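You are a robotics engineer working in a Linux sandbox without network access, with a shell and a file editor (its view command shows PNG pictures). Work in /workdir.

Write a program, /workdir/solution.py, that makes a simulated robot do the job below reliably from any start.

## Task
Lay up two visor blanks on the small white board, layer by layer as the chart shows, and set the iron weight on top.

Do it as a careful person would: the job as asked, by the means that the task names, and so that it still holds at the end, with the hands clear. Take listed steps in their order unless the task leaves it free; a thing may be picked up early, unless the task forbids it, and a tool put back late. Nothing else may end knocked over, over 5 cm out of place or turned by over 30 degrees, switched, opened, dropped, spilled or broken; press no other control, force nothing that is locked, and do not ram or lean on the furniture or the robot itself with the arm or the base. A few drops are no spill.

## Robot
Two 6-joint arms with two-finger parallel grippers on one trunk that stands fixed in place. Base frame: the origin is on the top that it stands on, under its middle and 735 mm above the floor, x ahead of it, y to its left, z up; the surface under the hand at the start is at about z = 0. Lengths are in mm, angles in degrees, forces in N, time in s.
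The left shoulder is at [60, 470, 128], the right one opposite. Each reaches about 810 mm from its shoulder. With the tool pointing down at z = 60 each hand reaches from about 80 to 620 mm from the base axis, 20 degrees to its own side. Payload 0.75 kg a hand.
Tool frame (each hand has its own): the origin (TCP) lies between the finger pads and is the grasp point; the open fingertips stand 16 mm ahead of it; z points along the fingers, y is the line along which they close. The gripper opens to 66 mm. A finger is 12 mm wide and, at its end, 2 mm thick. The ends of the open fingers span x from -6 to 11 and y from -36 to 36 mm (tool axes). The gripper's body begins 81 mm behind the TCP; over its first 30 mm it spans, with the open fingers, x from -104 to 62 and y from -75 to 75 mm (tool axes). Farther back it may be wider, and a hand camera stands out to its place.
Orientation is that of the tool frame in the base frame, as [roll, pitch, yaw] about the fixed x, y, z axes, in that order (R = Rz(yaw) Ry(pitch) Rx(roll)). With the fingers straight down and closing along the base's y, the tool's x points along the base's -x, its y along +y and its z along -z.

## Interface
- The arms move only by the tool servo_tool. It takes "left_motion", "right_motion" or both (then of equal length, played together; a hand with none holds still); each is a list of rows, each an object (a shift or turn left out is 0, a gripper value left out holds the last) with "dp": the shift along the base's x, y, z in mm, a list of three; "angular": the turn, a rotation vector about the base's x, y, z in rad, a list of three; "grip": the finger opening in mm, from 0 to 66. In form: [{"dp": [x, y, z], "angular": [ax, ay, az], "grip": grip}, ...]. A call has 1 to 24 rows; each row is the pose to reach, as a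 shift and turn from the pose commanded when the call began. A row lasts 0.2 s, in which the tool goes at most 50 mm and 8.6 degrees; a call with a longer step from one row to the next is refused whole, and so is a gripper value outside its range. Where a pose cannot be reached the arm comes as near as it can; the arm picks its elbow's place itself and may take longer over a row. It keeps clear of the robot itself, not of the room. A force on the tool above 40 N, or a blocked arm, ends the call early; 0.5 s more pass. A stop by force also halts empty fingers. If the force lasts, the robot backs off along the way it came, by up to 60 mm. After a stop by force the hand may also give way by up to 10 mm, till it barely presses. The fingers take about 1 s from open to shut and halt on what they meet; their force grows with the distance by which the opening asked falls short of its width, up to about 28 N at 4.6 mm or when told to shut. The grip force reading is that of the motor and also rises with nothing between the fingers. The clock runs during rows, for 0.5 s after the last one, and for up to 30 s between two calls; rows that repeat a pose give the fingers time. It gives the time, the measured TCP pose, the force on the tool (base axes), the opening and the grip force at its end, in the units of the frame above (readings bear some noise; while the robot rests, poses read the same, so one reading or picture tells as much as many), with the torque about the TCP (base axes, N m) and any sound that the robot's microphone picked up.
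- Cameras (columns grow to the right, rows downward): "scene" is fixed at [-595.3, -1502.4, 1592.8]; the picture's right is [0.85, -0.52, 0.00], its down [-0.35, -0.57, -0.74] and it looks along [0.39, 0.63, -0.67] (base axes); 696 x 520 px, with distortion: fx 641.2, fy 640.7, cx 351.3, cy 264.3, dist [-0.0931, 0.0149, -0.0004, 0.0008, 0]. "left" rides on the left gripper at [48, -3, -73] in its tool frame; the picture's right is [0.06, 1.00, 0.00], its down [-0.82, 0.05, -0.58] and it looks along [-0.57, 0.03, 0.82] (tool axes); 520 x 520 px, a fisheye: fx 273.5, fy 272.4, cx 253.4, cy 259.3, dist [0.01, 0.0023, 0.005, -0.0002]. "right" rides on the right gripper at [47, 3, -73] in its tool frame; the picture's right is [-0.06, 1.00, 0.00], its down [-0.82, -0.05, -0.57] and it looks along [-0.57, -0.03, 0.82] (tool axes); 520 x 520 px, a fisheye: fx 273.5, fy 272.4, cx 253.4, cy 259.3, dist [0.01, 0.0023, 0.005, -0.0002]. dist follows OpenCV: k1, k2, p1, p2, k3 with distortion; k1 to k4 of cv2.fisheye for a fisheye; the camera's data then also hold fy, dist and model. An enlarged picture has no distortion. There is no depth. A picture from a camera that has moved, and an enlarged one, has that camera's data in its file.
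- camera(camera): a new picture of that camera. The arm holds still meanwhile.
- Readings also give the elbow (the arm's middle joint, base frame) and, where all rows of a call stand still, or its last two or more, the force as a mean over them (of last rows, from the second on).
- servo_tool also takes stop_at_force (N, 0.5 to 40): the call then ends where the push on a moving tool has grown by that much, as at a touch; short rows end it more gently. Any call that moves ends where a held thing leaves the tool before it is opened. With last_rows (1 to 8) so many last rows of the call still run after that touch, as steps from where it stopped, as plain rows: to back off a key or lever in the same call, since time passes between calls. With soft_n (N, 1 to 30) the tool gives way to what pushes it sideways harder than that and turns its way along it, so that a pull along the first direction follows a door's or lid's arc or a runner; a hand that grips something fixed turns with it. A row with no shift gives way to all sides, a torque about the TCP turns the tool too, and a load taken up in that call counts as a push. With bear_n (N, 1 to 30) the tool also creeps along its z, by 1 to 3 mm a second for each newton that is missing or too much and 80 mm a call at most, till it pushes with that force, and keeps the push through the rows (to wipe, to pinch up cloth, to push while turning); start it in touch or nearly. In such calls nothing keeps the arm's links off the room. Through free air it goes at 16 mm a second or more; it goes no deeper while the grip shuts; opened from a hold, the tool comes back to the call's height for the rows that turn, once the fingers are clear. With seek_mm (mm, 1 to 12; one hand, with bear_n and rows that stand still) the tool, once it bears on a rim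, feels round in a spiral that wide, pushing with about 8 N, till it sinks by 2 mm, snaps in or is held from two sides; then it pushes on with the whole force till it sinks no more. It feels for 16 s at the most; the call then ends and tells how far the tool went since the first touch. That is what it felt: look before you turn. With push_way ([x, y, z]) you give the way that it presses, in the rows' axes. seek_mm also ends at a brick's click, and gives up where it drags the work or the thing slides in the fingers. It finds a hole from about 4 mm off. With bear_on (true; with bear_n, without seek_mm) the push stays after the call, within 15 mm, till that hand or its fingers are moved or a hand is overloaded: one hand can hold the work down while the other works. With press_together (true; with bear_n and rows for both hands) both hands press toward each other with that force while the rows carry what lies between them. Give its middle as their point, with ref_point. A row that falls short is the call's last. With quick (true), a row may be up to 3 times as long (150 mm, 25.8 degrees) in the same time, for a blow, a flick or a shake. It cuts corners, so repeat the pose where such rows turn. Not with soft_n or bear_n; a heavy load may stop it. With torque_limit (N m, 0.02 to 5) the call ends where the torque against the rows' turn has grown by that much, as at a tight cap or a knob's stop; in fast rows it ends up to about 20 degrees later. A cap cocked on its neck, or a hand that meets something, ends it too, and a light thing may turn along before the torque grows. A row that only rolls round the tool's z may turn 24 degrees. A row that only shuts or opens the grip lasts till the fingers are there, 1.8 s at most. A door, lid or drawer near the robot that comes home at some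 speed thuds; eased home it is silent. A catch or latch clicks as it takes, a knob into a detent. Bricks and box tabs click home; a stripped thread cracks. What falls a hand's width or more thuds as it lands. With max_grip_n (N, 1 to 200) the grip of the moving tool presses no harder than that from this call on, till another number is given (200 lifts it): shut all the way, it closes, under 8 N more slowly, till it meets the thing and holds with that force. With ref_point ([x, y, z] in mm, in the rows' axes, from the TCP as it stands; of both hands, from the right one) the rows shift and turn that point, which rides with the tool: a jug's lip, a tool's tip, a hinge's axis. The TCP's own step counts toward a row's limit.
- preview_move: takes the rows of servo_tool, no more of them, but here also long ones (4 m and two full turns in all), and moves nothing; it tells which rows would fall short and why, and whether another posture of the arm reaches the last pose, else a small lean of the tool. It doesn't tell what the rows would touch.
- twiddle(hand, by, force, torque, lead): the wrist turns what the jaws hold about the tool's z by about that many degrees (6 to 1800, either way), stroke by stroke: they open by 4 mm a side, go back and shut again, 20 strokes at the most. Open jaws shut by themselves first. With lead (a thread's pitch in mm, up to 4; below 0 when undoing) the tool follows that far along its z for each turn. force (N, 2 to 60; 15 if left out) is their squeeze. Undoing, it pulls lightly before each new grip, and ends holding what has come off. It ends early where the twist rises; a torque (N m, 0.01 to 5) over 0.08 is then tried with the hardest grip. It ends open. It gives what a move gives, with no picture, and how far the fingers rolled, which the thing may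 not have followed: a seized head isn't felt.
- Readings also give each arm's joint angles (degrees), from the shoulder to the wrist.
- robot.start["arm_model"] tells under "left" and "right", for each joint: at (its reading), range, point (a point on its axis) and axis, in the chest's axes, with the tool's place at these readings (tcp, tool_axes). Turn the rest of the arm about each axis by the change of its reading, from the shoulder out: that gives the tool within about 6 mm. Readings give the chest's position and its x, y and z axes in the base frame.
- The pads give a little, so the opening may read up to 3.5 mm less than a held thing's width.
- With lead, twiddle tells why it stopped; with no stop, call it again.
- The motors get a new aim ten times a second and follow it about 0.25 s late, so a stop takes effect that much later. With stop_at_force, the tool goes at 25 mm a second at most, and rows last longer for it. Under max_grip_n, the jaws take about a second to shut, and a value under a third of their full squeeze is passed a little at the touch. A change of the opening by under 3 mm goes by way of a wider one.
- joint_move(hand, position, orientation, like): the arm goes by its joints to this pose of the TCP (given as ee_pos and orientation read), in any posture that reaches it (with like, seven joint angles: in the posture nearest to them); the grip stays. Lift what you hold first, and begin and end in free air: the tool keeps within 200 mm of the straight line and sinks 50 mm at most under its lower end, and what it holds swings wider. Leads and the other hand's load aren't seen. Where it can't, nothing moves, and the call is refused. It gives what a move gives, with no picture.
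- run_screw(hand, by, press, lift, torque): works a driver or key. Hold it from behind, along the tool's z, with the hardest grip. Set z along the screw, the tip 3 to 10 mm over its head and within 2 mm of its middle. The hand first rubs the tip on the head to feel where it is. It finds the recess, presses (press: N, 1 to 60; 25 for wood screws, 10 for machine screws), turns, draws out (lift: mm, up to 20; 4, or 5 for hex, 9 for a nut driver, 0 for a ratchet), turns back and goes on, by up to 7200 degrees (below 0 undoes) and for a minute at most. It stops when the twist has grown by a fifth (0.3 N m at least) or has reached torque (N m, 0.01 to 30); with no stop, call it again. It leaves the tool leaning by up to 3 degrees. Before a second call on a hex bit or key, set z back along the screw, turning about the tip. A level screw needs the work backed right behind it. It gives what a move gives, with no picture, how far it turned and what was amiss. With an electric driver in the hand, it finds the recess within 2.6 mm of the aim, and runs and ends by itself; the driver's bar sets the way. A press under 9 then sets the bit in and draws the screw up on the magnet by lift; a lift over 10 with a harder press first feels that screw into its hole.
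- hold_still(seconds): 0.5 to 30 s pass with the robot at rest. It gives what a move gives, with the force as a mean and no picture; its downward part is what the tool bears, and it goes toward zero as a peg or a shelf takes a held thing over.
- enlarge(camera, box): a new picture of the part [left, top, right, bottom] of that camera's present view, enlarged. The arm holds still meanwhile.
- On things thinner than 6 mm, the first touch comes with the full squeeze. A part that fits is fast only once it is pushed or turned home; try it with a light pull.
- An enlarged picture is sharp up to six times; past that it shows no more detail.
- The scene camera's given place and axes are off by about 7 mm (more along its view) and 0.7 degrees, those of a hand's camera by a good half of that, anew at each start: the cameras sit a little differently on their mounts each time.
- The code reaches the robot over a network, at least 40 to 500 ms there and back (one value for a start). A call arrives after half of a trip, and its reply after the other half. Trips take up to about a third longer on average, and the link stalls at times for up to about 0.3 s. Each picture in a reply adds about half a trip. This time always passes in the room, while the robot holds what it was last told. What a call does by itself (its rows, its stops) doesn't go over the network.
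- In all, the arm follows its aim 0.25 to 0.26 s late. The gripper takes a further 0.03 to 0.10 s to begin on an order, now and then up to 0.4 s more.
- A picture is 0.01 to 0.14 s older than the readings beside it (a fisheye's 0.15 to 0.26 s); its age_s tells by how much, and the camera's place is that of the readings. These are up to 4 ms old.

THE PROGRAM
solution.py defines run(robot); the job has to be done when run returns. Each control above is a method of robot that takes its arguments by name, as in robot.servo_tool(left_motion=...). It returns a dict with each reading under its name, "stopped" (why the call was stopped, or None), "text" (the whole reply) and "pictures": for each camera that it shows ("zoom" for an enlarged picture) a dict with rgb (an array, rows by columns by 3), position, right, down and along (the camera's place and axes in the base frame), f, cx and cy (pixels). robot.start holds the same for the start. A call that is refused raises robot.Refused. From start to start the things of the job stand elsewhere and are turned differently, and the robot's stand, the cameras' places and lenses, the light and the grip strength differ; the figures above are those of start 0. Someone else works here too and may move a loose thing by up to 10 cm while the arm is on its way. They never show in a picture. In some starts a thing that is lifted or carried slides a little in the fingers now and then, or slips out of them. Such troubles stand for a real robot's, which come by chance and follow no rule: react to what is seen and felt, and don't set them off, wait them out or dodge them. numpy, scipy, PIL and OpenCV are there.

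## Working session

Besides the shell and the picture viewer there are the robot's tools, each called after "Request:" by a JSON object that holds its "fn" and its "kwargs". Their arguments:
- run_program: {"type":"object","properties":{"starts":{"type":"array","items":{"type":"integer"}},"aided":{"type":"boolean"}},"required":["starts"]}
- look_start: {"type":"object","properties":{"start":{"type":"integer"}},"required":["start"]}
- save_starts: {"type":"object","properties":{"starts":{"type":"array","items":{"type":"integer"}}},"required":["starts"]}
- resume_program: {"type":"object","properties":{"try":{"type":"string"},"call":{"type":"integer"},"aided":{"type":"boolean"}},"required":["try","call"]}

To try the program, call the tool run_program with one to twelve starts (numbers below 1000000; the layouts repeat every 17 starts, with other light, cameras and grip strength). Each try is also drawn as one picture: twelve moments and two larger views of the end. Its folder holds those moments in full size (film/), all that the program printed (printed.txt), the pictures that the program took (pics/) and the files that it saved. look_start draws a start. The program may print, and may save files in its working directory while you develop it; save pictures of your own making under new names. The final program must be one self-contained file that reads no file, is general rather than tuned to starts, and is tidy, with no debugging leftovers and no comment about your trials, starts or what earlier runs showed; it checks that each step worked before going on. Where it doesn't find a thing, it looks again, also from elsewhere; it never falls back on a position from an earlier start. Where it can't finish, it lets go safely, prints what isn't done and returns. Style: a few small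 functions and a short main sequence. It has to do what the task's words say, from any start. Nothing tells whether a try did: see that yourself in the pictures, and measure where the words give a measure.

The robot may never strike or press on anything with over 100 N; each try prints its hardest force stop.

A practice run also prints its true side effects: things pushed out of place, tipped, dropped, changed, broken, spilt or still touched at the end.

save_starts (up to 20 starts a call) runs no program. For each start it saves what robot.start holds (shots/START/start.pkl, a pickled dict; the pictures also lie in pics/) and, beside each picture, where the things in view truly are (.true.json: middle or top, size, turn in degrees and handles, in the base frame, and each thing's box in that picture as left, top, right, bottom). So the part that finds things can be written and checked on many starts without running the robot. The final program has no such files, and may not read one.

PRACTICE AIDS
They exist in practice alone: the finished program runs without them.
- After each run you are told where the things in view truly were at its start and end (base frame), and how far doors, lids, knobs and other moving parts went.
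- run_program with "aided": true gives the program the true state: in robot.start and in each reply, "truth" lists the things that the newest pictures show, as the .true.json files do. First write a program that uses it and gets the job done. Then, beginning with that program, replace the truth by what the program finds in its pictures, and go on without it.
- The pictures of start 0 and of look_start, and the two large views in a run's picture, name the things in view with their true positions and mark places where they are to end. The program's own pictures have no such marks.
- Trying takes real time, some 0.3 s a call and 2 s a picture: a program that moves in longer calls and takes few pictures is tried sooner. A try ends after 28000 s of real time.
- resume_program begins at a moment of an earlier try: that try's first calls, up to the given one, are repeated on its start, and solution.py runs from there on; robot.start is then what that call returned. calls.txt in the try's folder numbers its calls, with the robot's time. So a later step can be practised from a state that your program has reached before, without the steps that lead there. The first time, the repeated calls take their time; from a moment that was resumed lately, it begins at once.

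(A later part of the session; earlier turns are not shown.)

Request:
{"fn": "run_program", "kwargs": {"starts": [102,103,104,105,106,107,108,109,110]}}

```text
start 102: the program ran to its end; ended at 789 s after 369 calls; force stops 0; side effects: none; picture: runs/041_start102/film.png
truly, at the start (base frame, mm): sheath piece middle [255.0, 195.0, 7.0], its own corners [[305.0, 126.0, 12.0], [305.0, 265.0, 12.0], [207.0, 266.0, 1.0], [206.0, 124.0, 1.0]], 100% lying open; sheath piece middle [255.0, 365.0, 7.0], its own corners [[305.0, 295.0, 12.0], [304.0, 435.0, 12.0], [205.0, 435.0, 1.0], [204.0, 294.0, 1.0]], 100% lying open; sheath piece middle [395.0, 195.0, 7.0], its own corners [[445.0, 124.0, 12.0], [443.0, 264.0, 12.0], [346.0, 264.0, 1.0], [346.0, 125.0, 1.0]], 100% lying open; sheath piece middle [395.0, 365.0, 7.0], its own corners [[445.0, 295.0, 12.0], [444.0, 434.0, 12.0], [344.0, 436.0, 1.0], [344.0, 295.0, 1.0]], 100% lying open; fibre pad middle [430.0, 60.0, 7.0]; fibre pad middle [430.0, -35.0, 7.0]; fibre pad middle [430.0, -130.0, 7.0]; fibre pad middle [405.0, -226.0, 7.0]; blue parting plate middle [223.0, -291.0, 11.0], turned 19.0 degrees; red press plate middle [447.0, -337.0, 13.0], turned 80.0 degrees; iron weight middle [222.0, -450.0, 23.0], turned -136.0 degrees; small white board middle [214.0, -32.0, 8.0], turned -119.0 degrees; layer chart middle [616.0, -23.0, 133.0], turned -89.0 degrees
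truly, at the end (base frame, mm): sheath piece middle [214.0, -34.0, 27.0], its own corners [[221.0, -118.0, 26.0], [292.0, 0.0, 26.0], [209.0, 52.0, 27.0], [134.0, -69.0, 27.0]], 100% lying open; sheath piece middle [213.0, -31.0, 33.0], its own corners [[227.0, -116.0, 32.0], [288.0, 10.0, 33.0], [199.0, 53.0, 33.0], [135.0, -72.0, 33.0]], 100% lying open; sheath piece middle [218.0, -40.0, 17.0], its own corners [[242.0, -123.0, 17.0], [287.0, 10.0, 17.0], [195.0, 42.0, 17.0], [151.0, -88.0, 17.0]], 100% lying open; sheath piece middle [210.0, -28.0, 43.0], its own corners [[198.0, 56.0, 43.0], [134.0, -67.0, 43.0], [223.0, -115.0, 43.0], [288.0, 10.0, 43.0]], 100% lying open; fibre pad middle [198.0, -60.0, 38.0]; blue parting plate middle [213.0, -30.0, 39.0], turned -119.0 degrees; red press plate middle [212.0, -28.0, 57.0], turned -118.0 degrees; iron weight middle [212.0, -29.0, 76.0], turned -75.0 degrees; small white board middle [214.0, -31.0, 8.0], turned -119.0 degrees
Both blanks are laid up, with the weight on top.

start 103: the program ran to its end; ended at 774 s after 356 calls; force stops 0; side effects: none; picture: runs/041_start103/film.png
truly, at the start (base frame, mm): sheath piece middle [255.0, 245.0, 7.0], its own corners [[305.0, 176.0, 12.0], [305.0, 315.0, 12.0], [207.0, 316.0, 1.0], [206.0, 174.0, 1.0]], 100% lying open; sheath piece middle [255.0, 415.0, 7.0], its own corners [[305.0, 345.0, 12.0], [304.0, 485.0, 12.0], [205.0, 485.0, 1.0], [204.0, 344.0, 1.0]], 100% lying open; sheath piece middle [395.0, 245.0, 7.0], its own corners [[445.0, 174.0, 12.0], [443.0, 315.0, 12.0], [346.0, 315.0, 1.0], [346.0, 175.0, 1.0]], 100% lying open; sheath piece middle [395.0, 415.0, 7.0], its own corners [[445.0, 345.0, 12.0], [444.0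, 485.0, 12.0], [344.0, 486.0, 1.0], [344.0, 345.0, 1.0]], 100% lying open; fibre pad middle [430.0, 110.0, 7.0]; fibre pad middle [430.0, 15.0, 7.0]; fibre pad middle [430.0, -80.0, 7.0]; fibre pad middle [405.0, -176.0, 7.0]; blue parting plate middle [262.0, -197.0, 11.0], turned 61.0 degrees; red press plate middle [531.0, -367.0, 13.0], turned 26.0 degrees; iron weight middle [216.0, -367.0, 23.0], turned -131.0 degrees; small white board middle [241.0, 47.0, 8.0], turned -90.0 degrees; layer chart middle [600.0, 9.0, 133.0], turned -86.0 degrees
truly, at the end (base frame, mm): sheath piece middle [241.0, 48.0, 32.0], its own corners [[291.0, -22.0, 30.0], [291.0, 118.0, 32.0], [191.0, 118.0, 35.0], [189.0, -23.0, 33.0]], 100% lying open; sheath piece middle [246.0, 55.0, 42.0], its own corners [[293.0, -18.0, 38.0], [300.0, 119.0, 43.0], [201.0, 129.0, 46.0], [191.0, -12.0, 42.0]], 100% lying open; fibre pad middle [241.0, 82.0, 38.0]; fibre pad middle [244.0, 14.0, 36.0]; blue parting plate middle [242.0, 46.0, 38.0], turned 90.0 degrees; red press plate middle [241.0, 43.0, 55.0], turned 90.0 degrees; iron weight middle [244.0, 42.0, 75.0], turned 159.0 degrees; small white board middle [241.0, 47.0, 8.0], turned -90.0 degrees
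Both blanks are laid up, with the weight on top.

start 104: the program ran to its end; ended at 866 s after 367 calls; force stops 0; side effects: none; picture: runs/041_start104/film.png
truly, at the start (base frame, mm): sheath piece middle [255.0, 245.0, 7.0], its own corners [[305.0, 176.0, 12.0], [305.0, 315.0, 12.0], [207.0, 316.0, 1.0], [206.0, 174.0, 1.0]], 100% lying open; sheath piece middle [255.0, 415.0, 7.0], its own corners [[305.0, 345.0, 12.0], [304.0, 485.0, 12.0], [205.0, 485.0, 1.0], [204.0, 344.0, 1.0]], 100% lying open; sheath piece middle [395.0, 245.0, 7.0], its own corners [[445.0, 174.0, 12.0], [443.0, 314.0, 12.0], [346.0, 314.0, 1.0], [346.0, 175.0, 1.0]], 100% lying open; sheath piece middle [395.0, 415.0, 7.0], its own corners [[445.0, 345.0, 12.0], [444.0, 484.0, 12.0], [344.0, 486.0, 1.0], [344.0, 345.0, 1.0]], 100% lying open; fibre pad middle [430.0, 110.0, 7.0]; fibre pad middle [430.0, 15.0, 7.0]; fibre pad middle [430.0, -80.0, 7.0]; fibre pad middle [405.0, -176.0, 7.0]; blue parting plate middle [119.0, -181.0, 11.0], turned 138.0 degrees; red press plate middle [425.0, -345.0, 13.0], turned 92.0 degrees; iron weight middle [213.0, -343.0, 23.0], turned -71.0 degrees; small white board middle [275.0, 40.0, 8.0], turned -90.0 degrees; layer chart middle [581.0, 53.0, 133.0], turned -89.0 degrees
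truly, at the end (base frame, mm): sheath piece middle [273.0, 36.0, 42.0], its own corners [[321.0, -36.0, 40.0], [323.0, 104.0, 44.0], [225.0, 107.0, 43.0], [222.0, -32.0, 39.0]], 100% lying open; sheath piece middle [271.0, 39.0, 32.0], its own corners [[316.0, -35.0, 32.0], [326.0, 103.0, 34.0], [226.0, 114.0, 32.0], [214.0, -27.0, 30.0]], 100% lying open; fibre pad middle [273.0, 72.0, 37.0]; fibre pad middle [270.0, 8.0, 36.0]; blue parting plate middle [274.0, 40.0, 38.0], turned 90.0 degrees; red press plate middle [276.0, 37.0, 55.0], turned -89.0 degrees; iron weight middle [272.0, 35.0, 75.0], turned 110.0 degrees; small white board middle [275.0, 40.0, 8.0], turned -90.0 degrees
Trying again: the blue plate has been moved
Both blanks are laid up, with the weight on top.

start 105: the program ran to its end; ended at 842 s after 392 calls; force stops 0; side effects: none; picture: runs/041_start105/film.png
truly, at the start (base frame, mm): sheath piece middle [255.0, 195.0, 7.0], its own corners [[305.0, 126.0, 12.0], [305.0, 265.0, 12.0], [207.0, 266.0, 1.0], [206.0, 124.0, 1.0]], 100% lying open; sheath piece middle [255.0, 365.0, 7.0], its own corners [[305.0, 295.0, 12.0], [304.0, 435.0, 12.0], [205.0, 435.0, 1.0], [204.0, 294.0, 1.0]], 100% lying open; sheath piece middle [395.0, 195.0, 7.0], its own corners [[445.0, 124.0, 12.0], [443.0, 264.0, 12.0], [346.0, 264.0, 1.0], [346.0, 125.0, 1.0]], 100% lying open; sheath piece middle [395.0, 365.0, 7.0], its own corners [[445.0, 295.0, 12.0], [444.0, 434.0, 12.0], [344.0, 436.0, 1.0], [344.0, 295.0, 1.0]], 100% lying open; fibre pad middle [430.0, 60.0, 7.0]; fibre pad middle [430.0, -35.0, 7.0]; fibre pad middle [430.0, -130.0, 7.0]; fibre pad middle [405.0, -226.0, 7.0]; blue parting plate middle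 [130.0, -252.0, 11.0], turned -55.0 degrees; red press plate middle [463.0, -356.0, 13.0], turned -18.0 degrees; iron weight middle [259.0, -508.0, 23.0], turned -70.0 degrees; small white board middle [193.0, -16.0, 8.0], turned -161.0 degrees; layer chart middle [621.0, -24.0, 133.0], turned -88.0 degrees
truly, at the end (base frame, mm): sheath piece middle [195.0, -21.0, 32.0], its own corners [[245.0, 47.0, 31.0], [113.0, 6.0, 33.0], [141.0, -88.0, 34.0], [277.0, -47.0, 31.0]], 100% lying open; sheath piece middle [195.0, -17.0, 17.0], its own corners [[242.0, 54.0, 17.0], [111.0, 5.0, 17.0], [146.0, -88.0, 17.0], [279.0, -41.0, 17.0]], 100% lying open; sheath piece middle [188.0, -14.0, 42.0], its own corners [[241.0, 54.0, 38.0], [107.0, 12.0, 44.0], [136.0, -82.0, 46.0], [269.0, -40.0, 40.0]], 100% lying open; sheath piece middle [195.0, -18.0, 26.0], its own corners [[243.0, 54.0, 24.0], [113.0, 4.0, 27.0], [147.0, -91.0, 27.0], [279.0, -40.0, 25.0]], 100% lying open; fibre pad middle [222.0, -11.0, 36.0]; fibre pad middle [158.0, -27.0, 38.0]; fibre pad middle [162.0, -31.0, 22.0]; blue parting plate middle [193.0, -11.0, 38.0], turned -161.0 degrees; red press plate middle [200.0, -11.0, 55.0], turned -161.0 degrees; iron weight middle [198.0, -16.0, 75.0], turned -46.0 degrees; small white board middle [193.0, -16.0, 8.0], turned -161.0 degrees
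Both blanks are laid up, with the weight on top.

start 106: the program ran to its end; ended at 849 s after 414 calls; force stops 0; side effects: none; picture: runs/041_start106/film.png
truly, at the start (base frame, mm): sheath piece middle [255.0, 345.0, 7.0], its own corners [[305.0, 276.0, 12.0], [305.0, 415.0, 12.0], [207.0, 416.0, 1.0], [206.0, 274.0, 1.0]], 100% lying open; sheath piece middle [255.0, 515.0, 7.0], its own corners [[305.0, 445.0, 12.0], [304.0, 585.0, 12.0], [205.0, 585.0, 1.0], [204.0, 444.0, 1.0]], 100% lying open; sheath piece middle [395.0, 345.0, 7.0], its own corners [[445.0, 274.0, 12.0], [443.0, 414.0, 12.0], [346.0, 414.0, 1.0], [346.0, 275.0, 1.0]], 100% lying open; sheath piece middle [395.0, 515.0, 7.0], its own corners [[445.0, 445.0, 12.0], [444.0, 584.0, 12.0], [344.0, 586.0, 1.0], [344.0, 445.0, 1.0]], 100% lying open; fibre pad middle [430.0, 210.0, 7.0]; fibre pad middle [430.0, 115.0, 7.0]; fibre pad middle [430.0, 20.0, 7.0]; fibre pad middle [405.0, -76.0, 7.0]; blue parting plate middle [207.0, -114.0, 11.0], turned 127.0 degrees; red press plate middle [375.0, -328.0, 13.0], turned -9.0 degrees; iron weight middle [136.0, -344.0, 23.0], turned 1.0 degrees; small white board middle [246.0, 180.0, 8.0], turned 178.0 degrees; layer chart middle [600.0, 141.0, 133.0], turned -96.0 degrees
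truly, at the end (base frame, mm): sheath piece middle [247.0, 182.0, 17.0], its own corners [[318.0, 229.0, 17.0], [179.0, 235.0, 17.0], [174.0, 136.0, 17.0], [316.0, 129.0, 17.0]], 100% lying open; sheath piece middle [249.0, 184.0, 26.0], its own corners [[320.0, 232.0, 26.0], [180.0, 237.0, 26.0], [177.0, 137.0, 26.0], [317.0, 130.0, 25.0]], 100% lying open; sheath piece middle [245.0, 177.0, 42.0], its own corners [[320.0, 221.0, 39.0], [180.0, 231.0, 40.0], [172.0, 134.0, 44.0], [310.0, 123.0, 44.0]], 100% lying open; sheath piece middle [249.0, 177.0, 32.0], its own corners [[318.0, 228.0, 32.0], [179.0, 226.0, 33.0], [178.0, 125.0, 32.0], [319.0, 126.0, 32.0]], 100% lying open; fibre pad middle [278.0, 181.0, 21.0]; fibre pad middle [283.0, 172.0, 37.0]; blue parting plate middle [246.0, 179.0, 38.0], turned -2.0 degrees; red press plate middle [244.0, 182.0, 55.0], turned 179.0 degrees; iron weight middle [249.0, 182.0, 75.0], turned 118.0 degrees; small white board middle [246.0, 180.0, 8.0], turned 178.0 degrees
Trying again: stopped in row 10 (left hand): the held thing left the tool; the commanded pose is now the measured one
Both blanks are laid up, with the weight on top.

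start 107: the program ran to its end; ended at 943 s after 388 calls; force stops 0; side effects: none; picture: runs/041_start107/film.png
truly, at the start (base frame, mm): sheath piece middle [255.0, 245.0, 7.0], its own corners [[305.0, 176.0, 12.0], [305.0, 315.0, 12.0], [207.0, 316.0, 1.0], [206.0, 174.0, 1.0]], 100% lying open; sheath piece middle [255.0, 415.0, 7.0], its own corners [[305.0, 345.0, 12.0], [304.0, 485.0, 12.0], [205.0, 485.0, 1.0], [204.0, 344.0, 1.0]], 100% lying open; sheath piece middle [395.0, 245.0, 7.0], its own corners [[445.0, 174.0, 12.0], [443.0, 315.0, 12.0], [346.0, 315.0, 1.0], [346.0, 175.0, 1.0]], 100% lying open; sheath piece middle [395.0, 415.0, 7.0], its own corners [[445.0, 345.0, 12.0], [444.0, 485.0, 12.0], [344.0, 486.0, 1.0], [344.0, 345.0, 1.0]], 100% lying open; fibre pad middle [430.0, 110.0, 7.0]; fibre pad middle [430.0, 15.0, 7.0]; fibre pad middle [430.0, -80.0, 7.0]; fibre pad middle [405.0, -176.0, 7.0]; blue parting plate middle [265.0, -186.0, 11.0], turned -102.0 degrees; red press plate middle [262.0, -453.0, 13.0], turned 91.0 degrees; iron weight middle [143.0, -336.0, 23.0], turned 93.0 degrees; small white board middle [227.0, 31.0, 8.0], turned -164.0 degrees; layer chart middle [593.0, 53.0, 133.0], turned -93.0 degrees
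truly, at the end (base frame, mm): sheath piece middle [229.0, 31.0, 17.0], its own corners [[281.0, 98.0, 17.0], [148.0, 60.0, 17.0], [174.0, -35.0, 17.0], [311.0, 3.0, 17.0]], 100% lying open; sheath piece middle [228.0, 30.0, 26.0], its own corners [[283.0, 95.0, 27.0], [148.0, 62.0, 26.0], [172.0, -35.0, 25.0], [309.0, -4.0, 25.0]], 100% lying open; sheath piece middle [221.0, 32.0, 42.0], its own corners [[278.0, 98.0, 44.0], [142.0, 62.0, 42.0], [166.0, -33.0, 40.0], [301.0, 2.0, 42.0]], 100% lying open; sheath piece middle [226.0, 28.0, 32.0], its own corners [[278.0, 97.0, 33.0], [145.0, 56.0, 33.0], [172.0, -41.0, 32.0], [307.0, 0.0, 32.0]], 100% lying open; fibre pad middle [259.0, 36.0, 37.0]; fibre pad middle [195.0, 26.0, 37.0]; fibre pad middle [195.0, 21.0, 22.0]; blue parting plate middle [227.0, 28.0, 38.0], turned -165.0 degrees; red press plate middle [223.0, 28.0, 55.0], turned -165.0 degrees; iron weight middle [225.0, 29.0, 75.0], turned -132.0 degrees; small white board middle [227.0, 31.0, 8.0], turned -164.0 degrees
Both blanks are laid up, with the weight on top.

start 108: the program ran to its end; ended at 855 s after 377 calls; force stops 0; side effects: none; picture: runs/041_start108/film.png
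truly, at the start (base frame, mm): sheath piece middle [255.0, 245.0, 7.0], its own corners [[305.0, 176.0, 12.0], [305.0, 315.0, 12.0], [207.0, 316.0, 1.0], [206.0, 174.0, 1.0]], 100% lying open; sheath piece middle [255.0, 415.0, 7.0], its own corners [[305.0, 345.0, 12.0], [304.0, 485.0, 12.0], [205.0, 485.0, 1.0], [204.0, 344.0, 1.0]], 100% lying open; sheath piece middle [395.0, 245.0, 7.0], its own corners [[445.0, 174.0, 12.0], [443.0, 314.0, 12.0], [346.0, 314.0, 1.0], [346.0, 175.0, 1.0]], 100% lying open; sheath piece middle [395.0, 415.0, 7.0], its own corners [[445.0, 345.0, 12.0], [444.0, 484.0, 12.0], [344.0, 486.0, 1.0], [344.0, 345.0, 1.0]], 100% lying open; fibre pad middle [430.0, 110.0, 7.0]; fibre pad middle [430.0, 15.0, 7.0]; fibre pad middle [430.0, -80.0, 7.0]; fibre pad middle [405.0, -176.0, 7.0]; blue parting plate middle [85.0, -155.0, 11.0], turned -6.0 degrees; red press plate middle [458.0, -373.0, 13.0], turned -55.0 degrees; iron weight middle [312.0, -361.0, 23.0], turned 3.0 degrees; small white board middle [183.0, 57.0, 8.0], turned -92.0 degrees; layer chart middle [584.0, 115.0, 133.0], turned -91.0 degrees
truly, at the end (base frame, mm): sheath piece middle [187.0, 58.0, 17.0], its own corners [[233.0, -14.0, 17.0], [241.0, 124.0, 17.0], [143.0, 131.0, 17.0], [133.0, -10.0, 17.0]], 100% lying open; sheath piece middle [180.0, 58.0, 42.0], its own corners [[225.0, -16.0, 43.0], [234.0, 124.0, 41.0], [136.0, 131.0, 40.0], [127.0, -8.0, 42.0]], 100% lying open; sheath piece middle [178.0, 56.0, 32.0], its own corners [[224.0, -16.0, 33.0], [233.0, 122.0, 32.0], [132.0, 131.0, 31.0], [123.0, -10.0, 32.0]], 100% lying open; fibre pad middle [186.0, 90.0, 36.0]; fibre pad middle [181.0, 24.0, 37.0]; blue parting plate middle [180.0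, 58.0, 38.0], turned -92.0 degrees; red press plate middle [182.0, 57.0, 55.0], turned -92.0 degrees; iron weight middle [182.0, 62.0, 75.0], turned -69.0 degrees; small white board middle [183.0, 57.0, 8.0], turned -92.0 degrees
Both blanks are laid up, with the weight on top.

start 109: the program ran to its end; ended at 799 s after 379 calls; force stops 0; side effects: none; picture: runs/041_start109/film.png
truly, at the start (base frame, mm): sheath piece middle [255.0, 245.0, 7.0], its own corners [[305.0, 176.0, 12.0], [305.0, 315.0, 12.0], [207.0, 316.0, 1.0], [206.0, 174.0, 1.0]], 100% lying open; sheath piece middle [255.0, 415.0, 7.0], its own corners [[305.0, 345.0, 12.0], [304.0, 485.0, 12.0], [205.0, 485.0, 1.0], [204.0, 344.0, 1.0]], 100% lying open; sheath piece middle [395.0, 245.0, 7.0], its own corners [[445.0, 174.0, 12.0], [443.0, 314.0, 12.0], [346.0, 314.0, 1.0], [346.0, 175.0, 1.0]], 100% lying open; sheath piece middle [395.0, 415.0, 7.0], its own corners [[445.0, 345.0, 12.0], [444.0, 484.0, 12.0], [344.0, 486.0, 1.0], [344.0, 345.0, 1.0]], 100% lying open; fibre pad middle [430.0, 110.0, 7.0]; fibre pad middle [430.0, 15.0, 7.0]; fibre pad middle [430.0, -80.0, 7.0]; fibre pad middle [405.0, -176.0, 7.0]; blue parting plate middle [246.0, -244.0, 11.0], turned 154.0 degrees; red press plate middle [526.0, -365.0, 13.0], turned 55.0 degrees; iron weight middle [243.0, -403.0, 23.0], turned 53.0 degrees; small white board middle [248.0, 35.0, 8.0], turned 107.0 degrees; layer chart middle [597.0, 102.0, 133.0], turned -95.0 degrees
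truly, at the end (base frame, mm): sheath piece middle [249.0, 41.0, 42.0], its own corners [[312.0, -20.0, 40.0], [284.0, 118.0, 42.0], [188.0, 100.0, 44.0], [215.0, -37.0, 42.0]], 100% lying open; sheath piece middle [245.0, 35.0, 32.0], its own corners [[309.0, -23.0, 32.0], [280.0, 113.0, 33.0], [181.0, 94.0, 33.0], [210.0, -44.0, 32.0]], 100% lying open; fibre pad middle [238.0, 67.0, 37.0]; fibre pad middle [254.0, 2.0, 37.0]; blue parting plate middle [248.0, 35.0, 38.0], turned 107.0 degrees; red press plate middle [249.0, 32.0, 55.0], turned 107.0 degrees; iron weight middle [250.0, 33.0, 75.0], turned -20.0 degrees; small white board middle [248.0, 35.0, 8.0], turned 107.0 degrees
Trying again: the blue plate has been moved
Both blanks are laid up, with the weight on top.

start 110: the program ran to its end; ended at 719 s after 335 calls; force stops 0; side effects: none; picture: runs/041_start110/film.png
truly, at the start (base frame, mm): sheath piece middle [255.0, 295.0, 7.0], its own corners [[305.0, 226.0, 12.0], [305.0, 365.0, 12.0], [207.0, 366.0, 1.0], [206.0, 224.0, 1.0]], 100% lying open; sheath piece middle [255.0, 465.0, 7.0], its own corners [[305.0, 395.0, 12.0], [304.0, 535.0, 12.0], [205.0, 535.0, 1.0], [204.0, 394.0, 1.0]], 100% lying open; sheath piece middle [395.0, 295.0, 7.0], its own corners [[445.0, 224.0, 12.0], [443.0, 365.0, 12.0], [346.0, 365.0, 1.0], [346.0, 225.0, 1.0]], 100% lying open; sheath piece middle [394.0, 465.0, 7.0], its own corners [[445.0, 395.0, 12.0], [444.0, 535.0, 12.0], [344.0, 536.0, 1.0], [344.0, 395.0, 1.0]], 100% lying open; fibre pad middle [430.0, 160.0, 7.0]; fibre pad middle [430.0, 65.0, 7.0]; fibre pad middle [430.0, -30.0, 7.0]; fibre pad middle [405.0, -126.0, 7.0]; blue parting plate middle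 [148.0, -146.0, 11.0], turned -72.0 degrees; red press plate middle [467.0, -332.0, 13.0], turned -107.0 degrees; iron weight middle [197.0, -320.0, 23.0], turned 147.0 degrees; small white board middle [245.0, 98.0, 8.0], turned -92.0 degrees; layer chart middle [592.0, 62.0, 133.0], turned -92.0 degrees
truly, at the end (base frame, mm): sheath piece middle [243.0, 100.0, 17.0], its own corners [[197.0, 171.0, 17.0], [189.0, 33.0, 17.0], [287.0, 26.0, 17.0], [297.0, 168.0, 17.0]], 100% lying open; sheath piece middle [240.0, 98.0, 26.0], its own corners [[191.0, 169.0, 28.0], [189.0, 29.0, 27.0], [289.0, 27.0, 25.0], [293.0, 168.0, 26.0]], 100% lying open; sheath piece middle [244.0, 103.0, 42.0], its own corners [[287.0, 28.0, 39.0], [299.0, 168.0, 40.0], [201.0, 177.0, 45.0], [188.0, 39.0, 44.0]], 100% lying open; sheath piece middle [252.0, 98.0, 32.0], its own corners [[205.0, 170.0, 34.0], [198.0, 31.0, 33.0], [299.0, 25.0, 31.0], [306.0, 166.0, 32.0]], 100% lying open; fibre pad middle [243.0, 131.0, 37.0]; fibre pad middle [242.0, 64.0, 37.0]; blue parting plate middle [244.0, 99.0, 38.0], turned 88.0 degrees; red press plate middle [241.0, 98.0, 56.0], turned 89.0 degrees; iron weight middle [248.0, 95.0, 75.0], turned 75.0 degrees; small white board middle [245.0, 98.0, 8.0], turned -92.0 degrees
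Both blanks are laid up, with the weight on top.
```

```bash
cd /workdir; cp solution.py final_041.py; ls runs/041_start102; for r in runs/041*; do echo $r; cat $r/printed.txt; done
```

```text
calls.txt
film
film.png
pics
printed.txt
solution.py
runs/041_start102
Both blanks are laid up, with the weight on top.
runs/041_start103
Both blanks are laid up, with the weight on top.
runs/041_start104
Trying again: the blue plate has been moved
Both blanks are laid up, with the weight on top.
runs/041_start105
Both blanks are laid up, with the weight on top.
runs/041_start106
Trying again: stopped in row 10 (left hand): the held thing left the tool; the commanded pose is now the measured one
Both blanks are laid up, with the weight on top.
runs/041_start107
Both blanks are laid up, with the weight on top.
runs/041_start108
Both blanks are laid up, with the weight on top.
runs/041_start109
Trying again: the blue plate has been moved
Both blanks are laid up, with the weight on top.
runs/041_start110
Both blanks are laid up, with the weight on top.
```

```bash
cd /workdir; cmp solution.py final_041.py && cmp solution.py runs/041_start110/solution.py && echo same; ls runs | tail -4; ls runs/041_start102/film; ls runs/041_start102/pics | sort -n | tail -6; tail -5 runs/041_start102/calls.txt
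```

```text
same
041_start107
041_start108
041_start109
041_start110
00_0s.png
01_30s.png
02_60s.png
03_113s.png
04_150s.png
05_195s.png
06_271s.png
07_337s.png
08_419s.png
09_517s.png
10_642s.png
11_789s.png
408_right.json
408_right.png
410_right.json
410_right.png
412_right.json
412_right.png
365 782.5 s servo_tool
366 782.6 s camera
367 783.9 s servo_tool
368 784.0 s camera
369 789.2 s servo_tool
```

View /workdir/runs/041_start103/film.png

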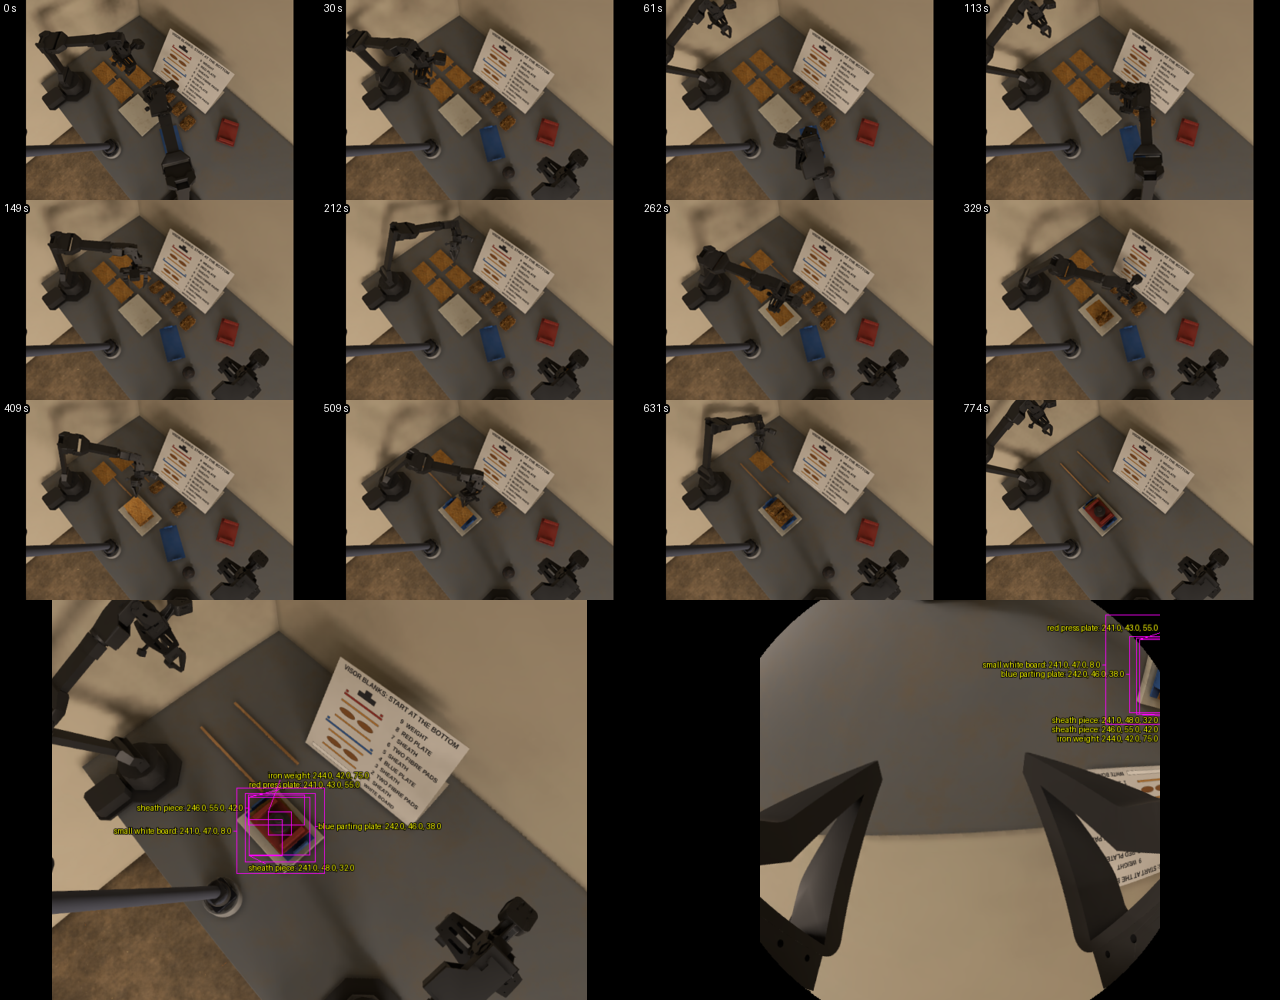

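```bash
cd /workdir; cat > ends.py <<'E'
# the last hand-camera picture of each run, enlarged on the stack
import sys,glob,cv2,numpy as np
ims=[]
for p in sys.argv[1:]:
    for d in sorted(glob.glob(f'/workdir/runs/{p}*')):
        f=sorted(glob.glob(d+'/pics/*.png'),key=lambda f:int(f.split('/')[-1].split('_')[0]))[-1]
        im=cv2.resize(cv2.imread(f)[0:300,90:430],(425,375),interpolation=cv2.INTER_CUBIC)
        cv2.putText(im,d.split('start')[-1],(6,365),0,0.8,(255,255,255),2); ims.append(im)
ims+=[ims[0]*0]*(-len(ims)%3)
cv2.imwrite('/workdir/view/m.png',np.vstack([np.hstack(ims[r:r+3]) for r in range(0,len(ims),3)]))
E
python3 ends.py 041
```

```text
(no output)
```

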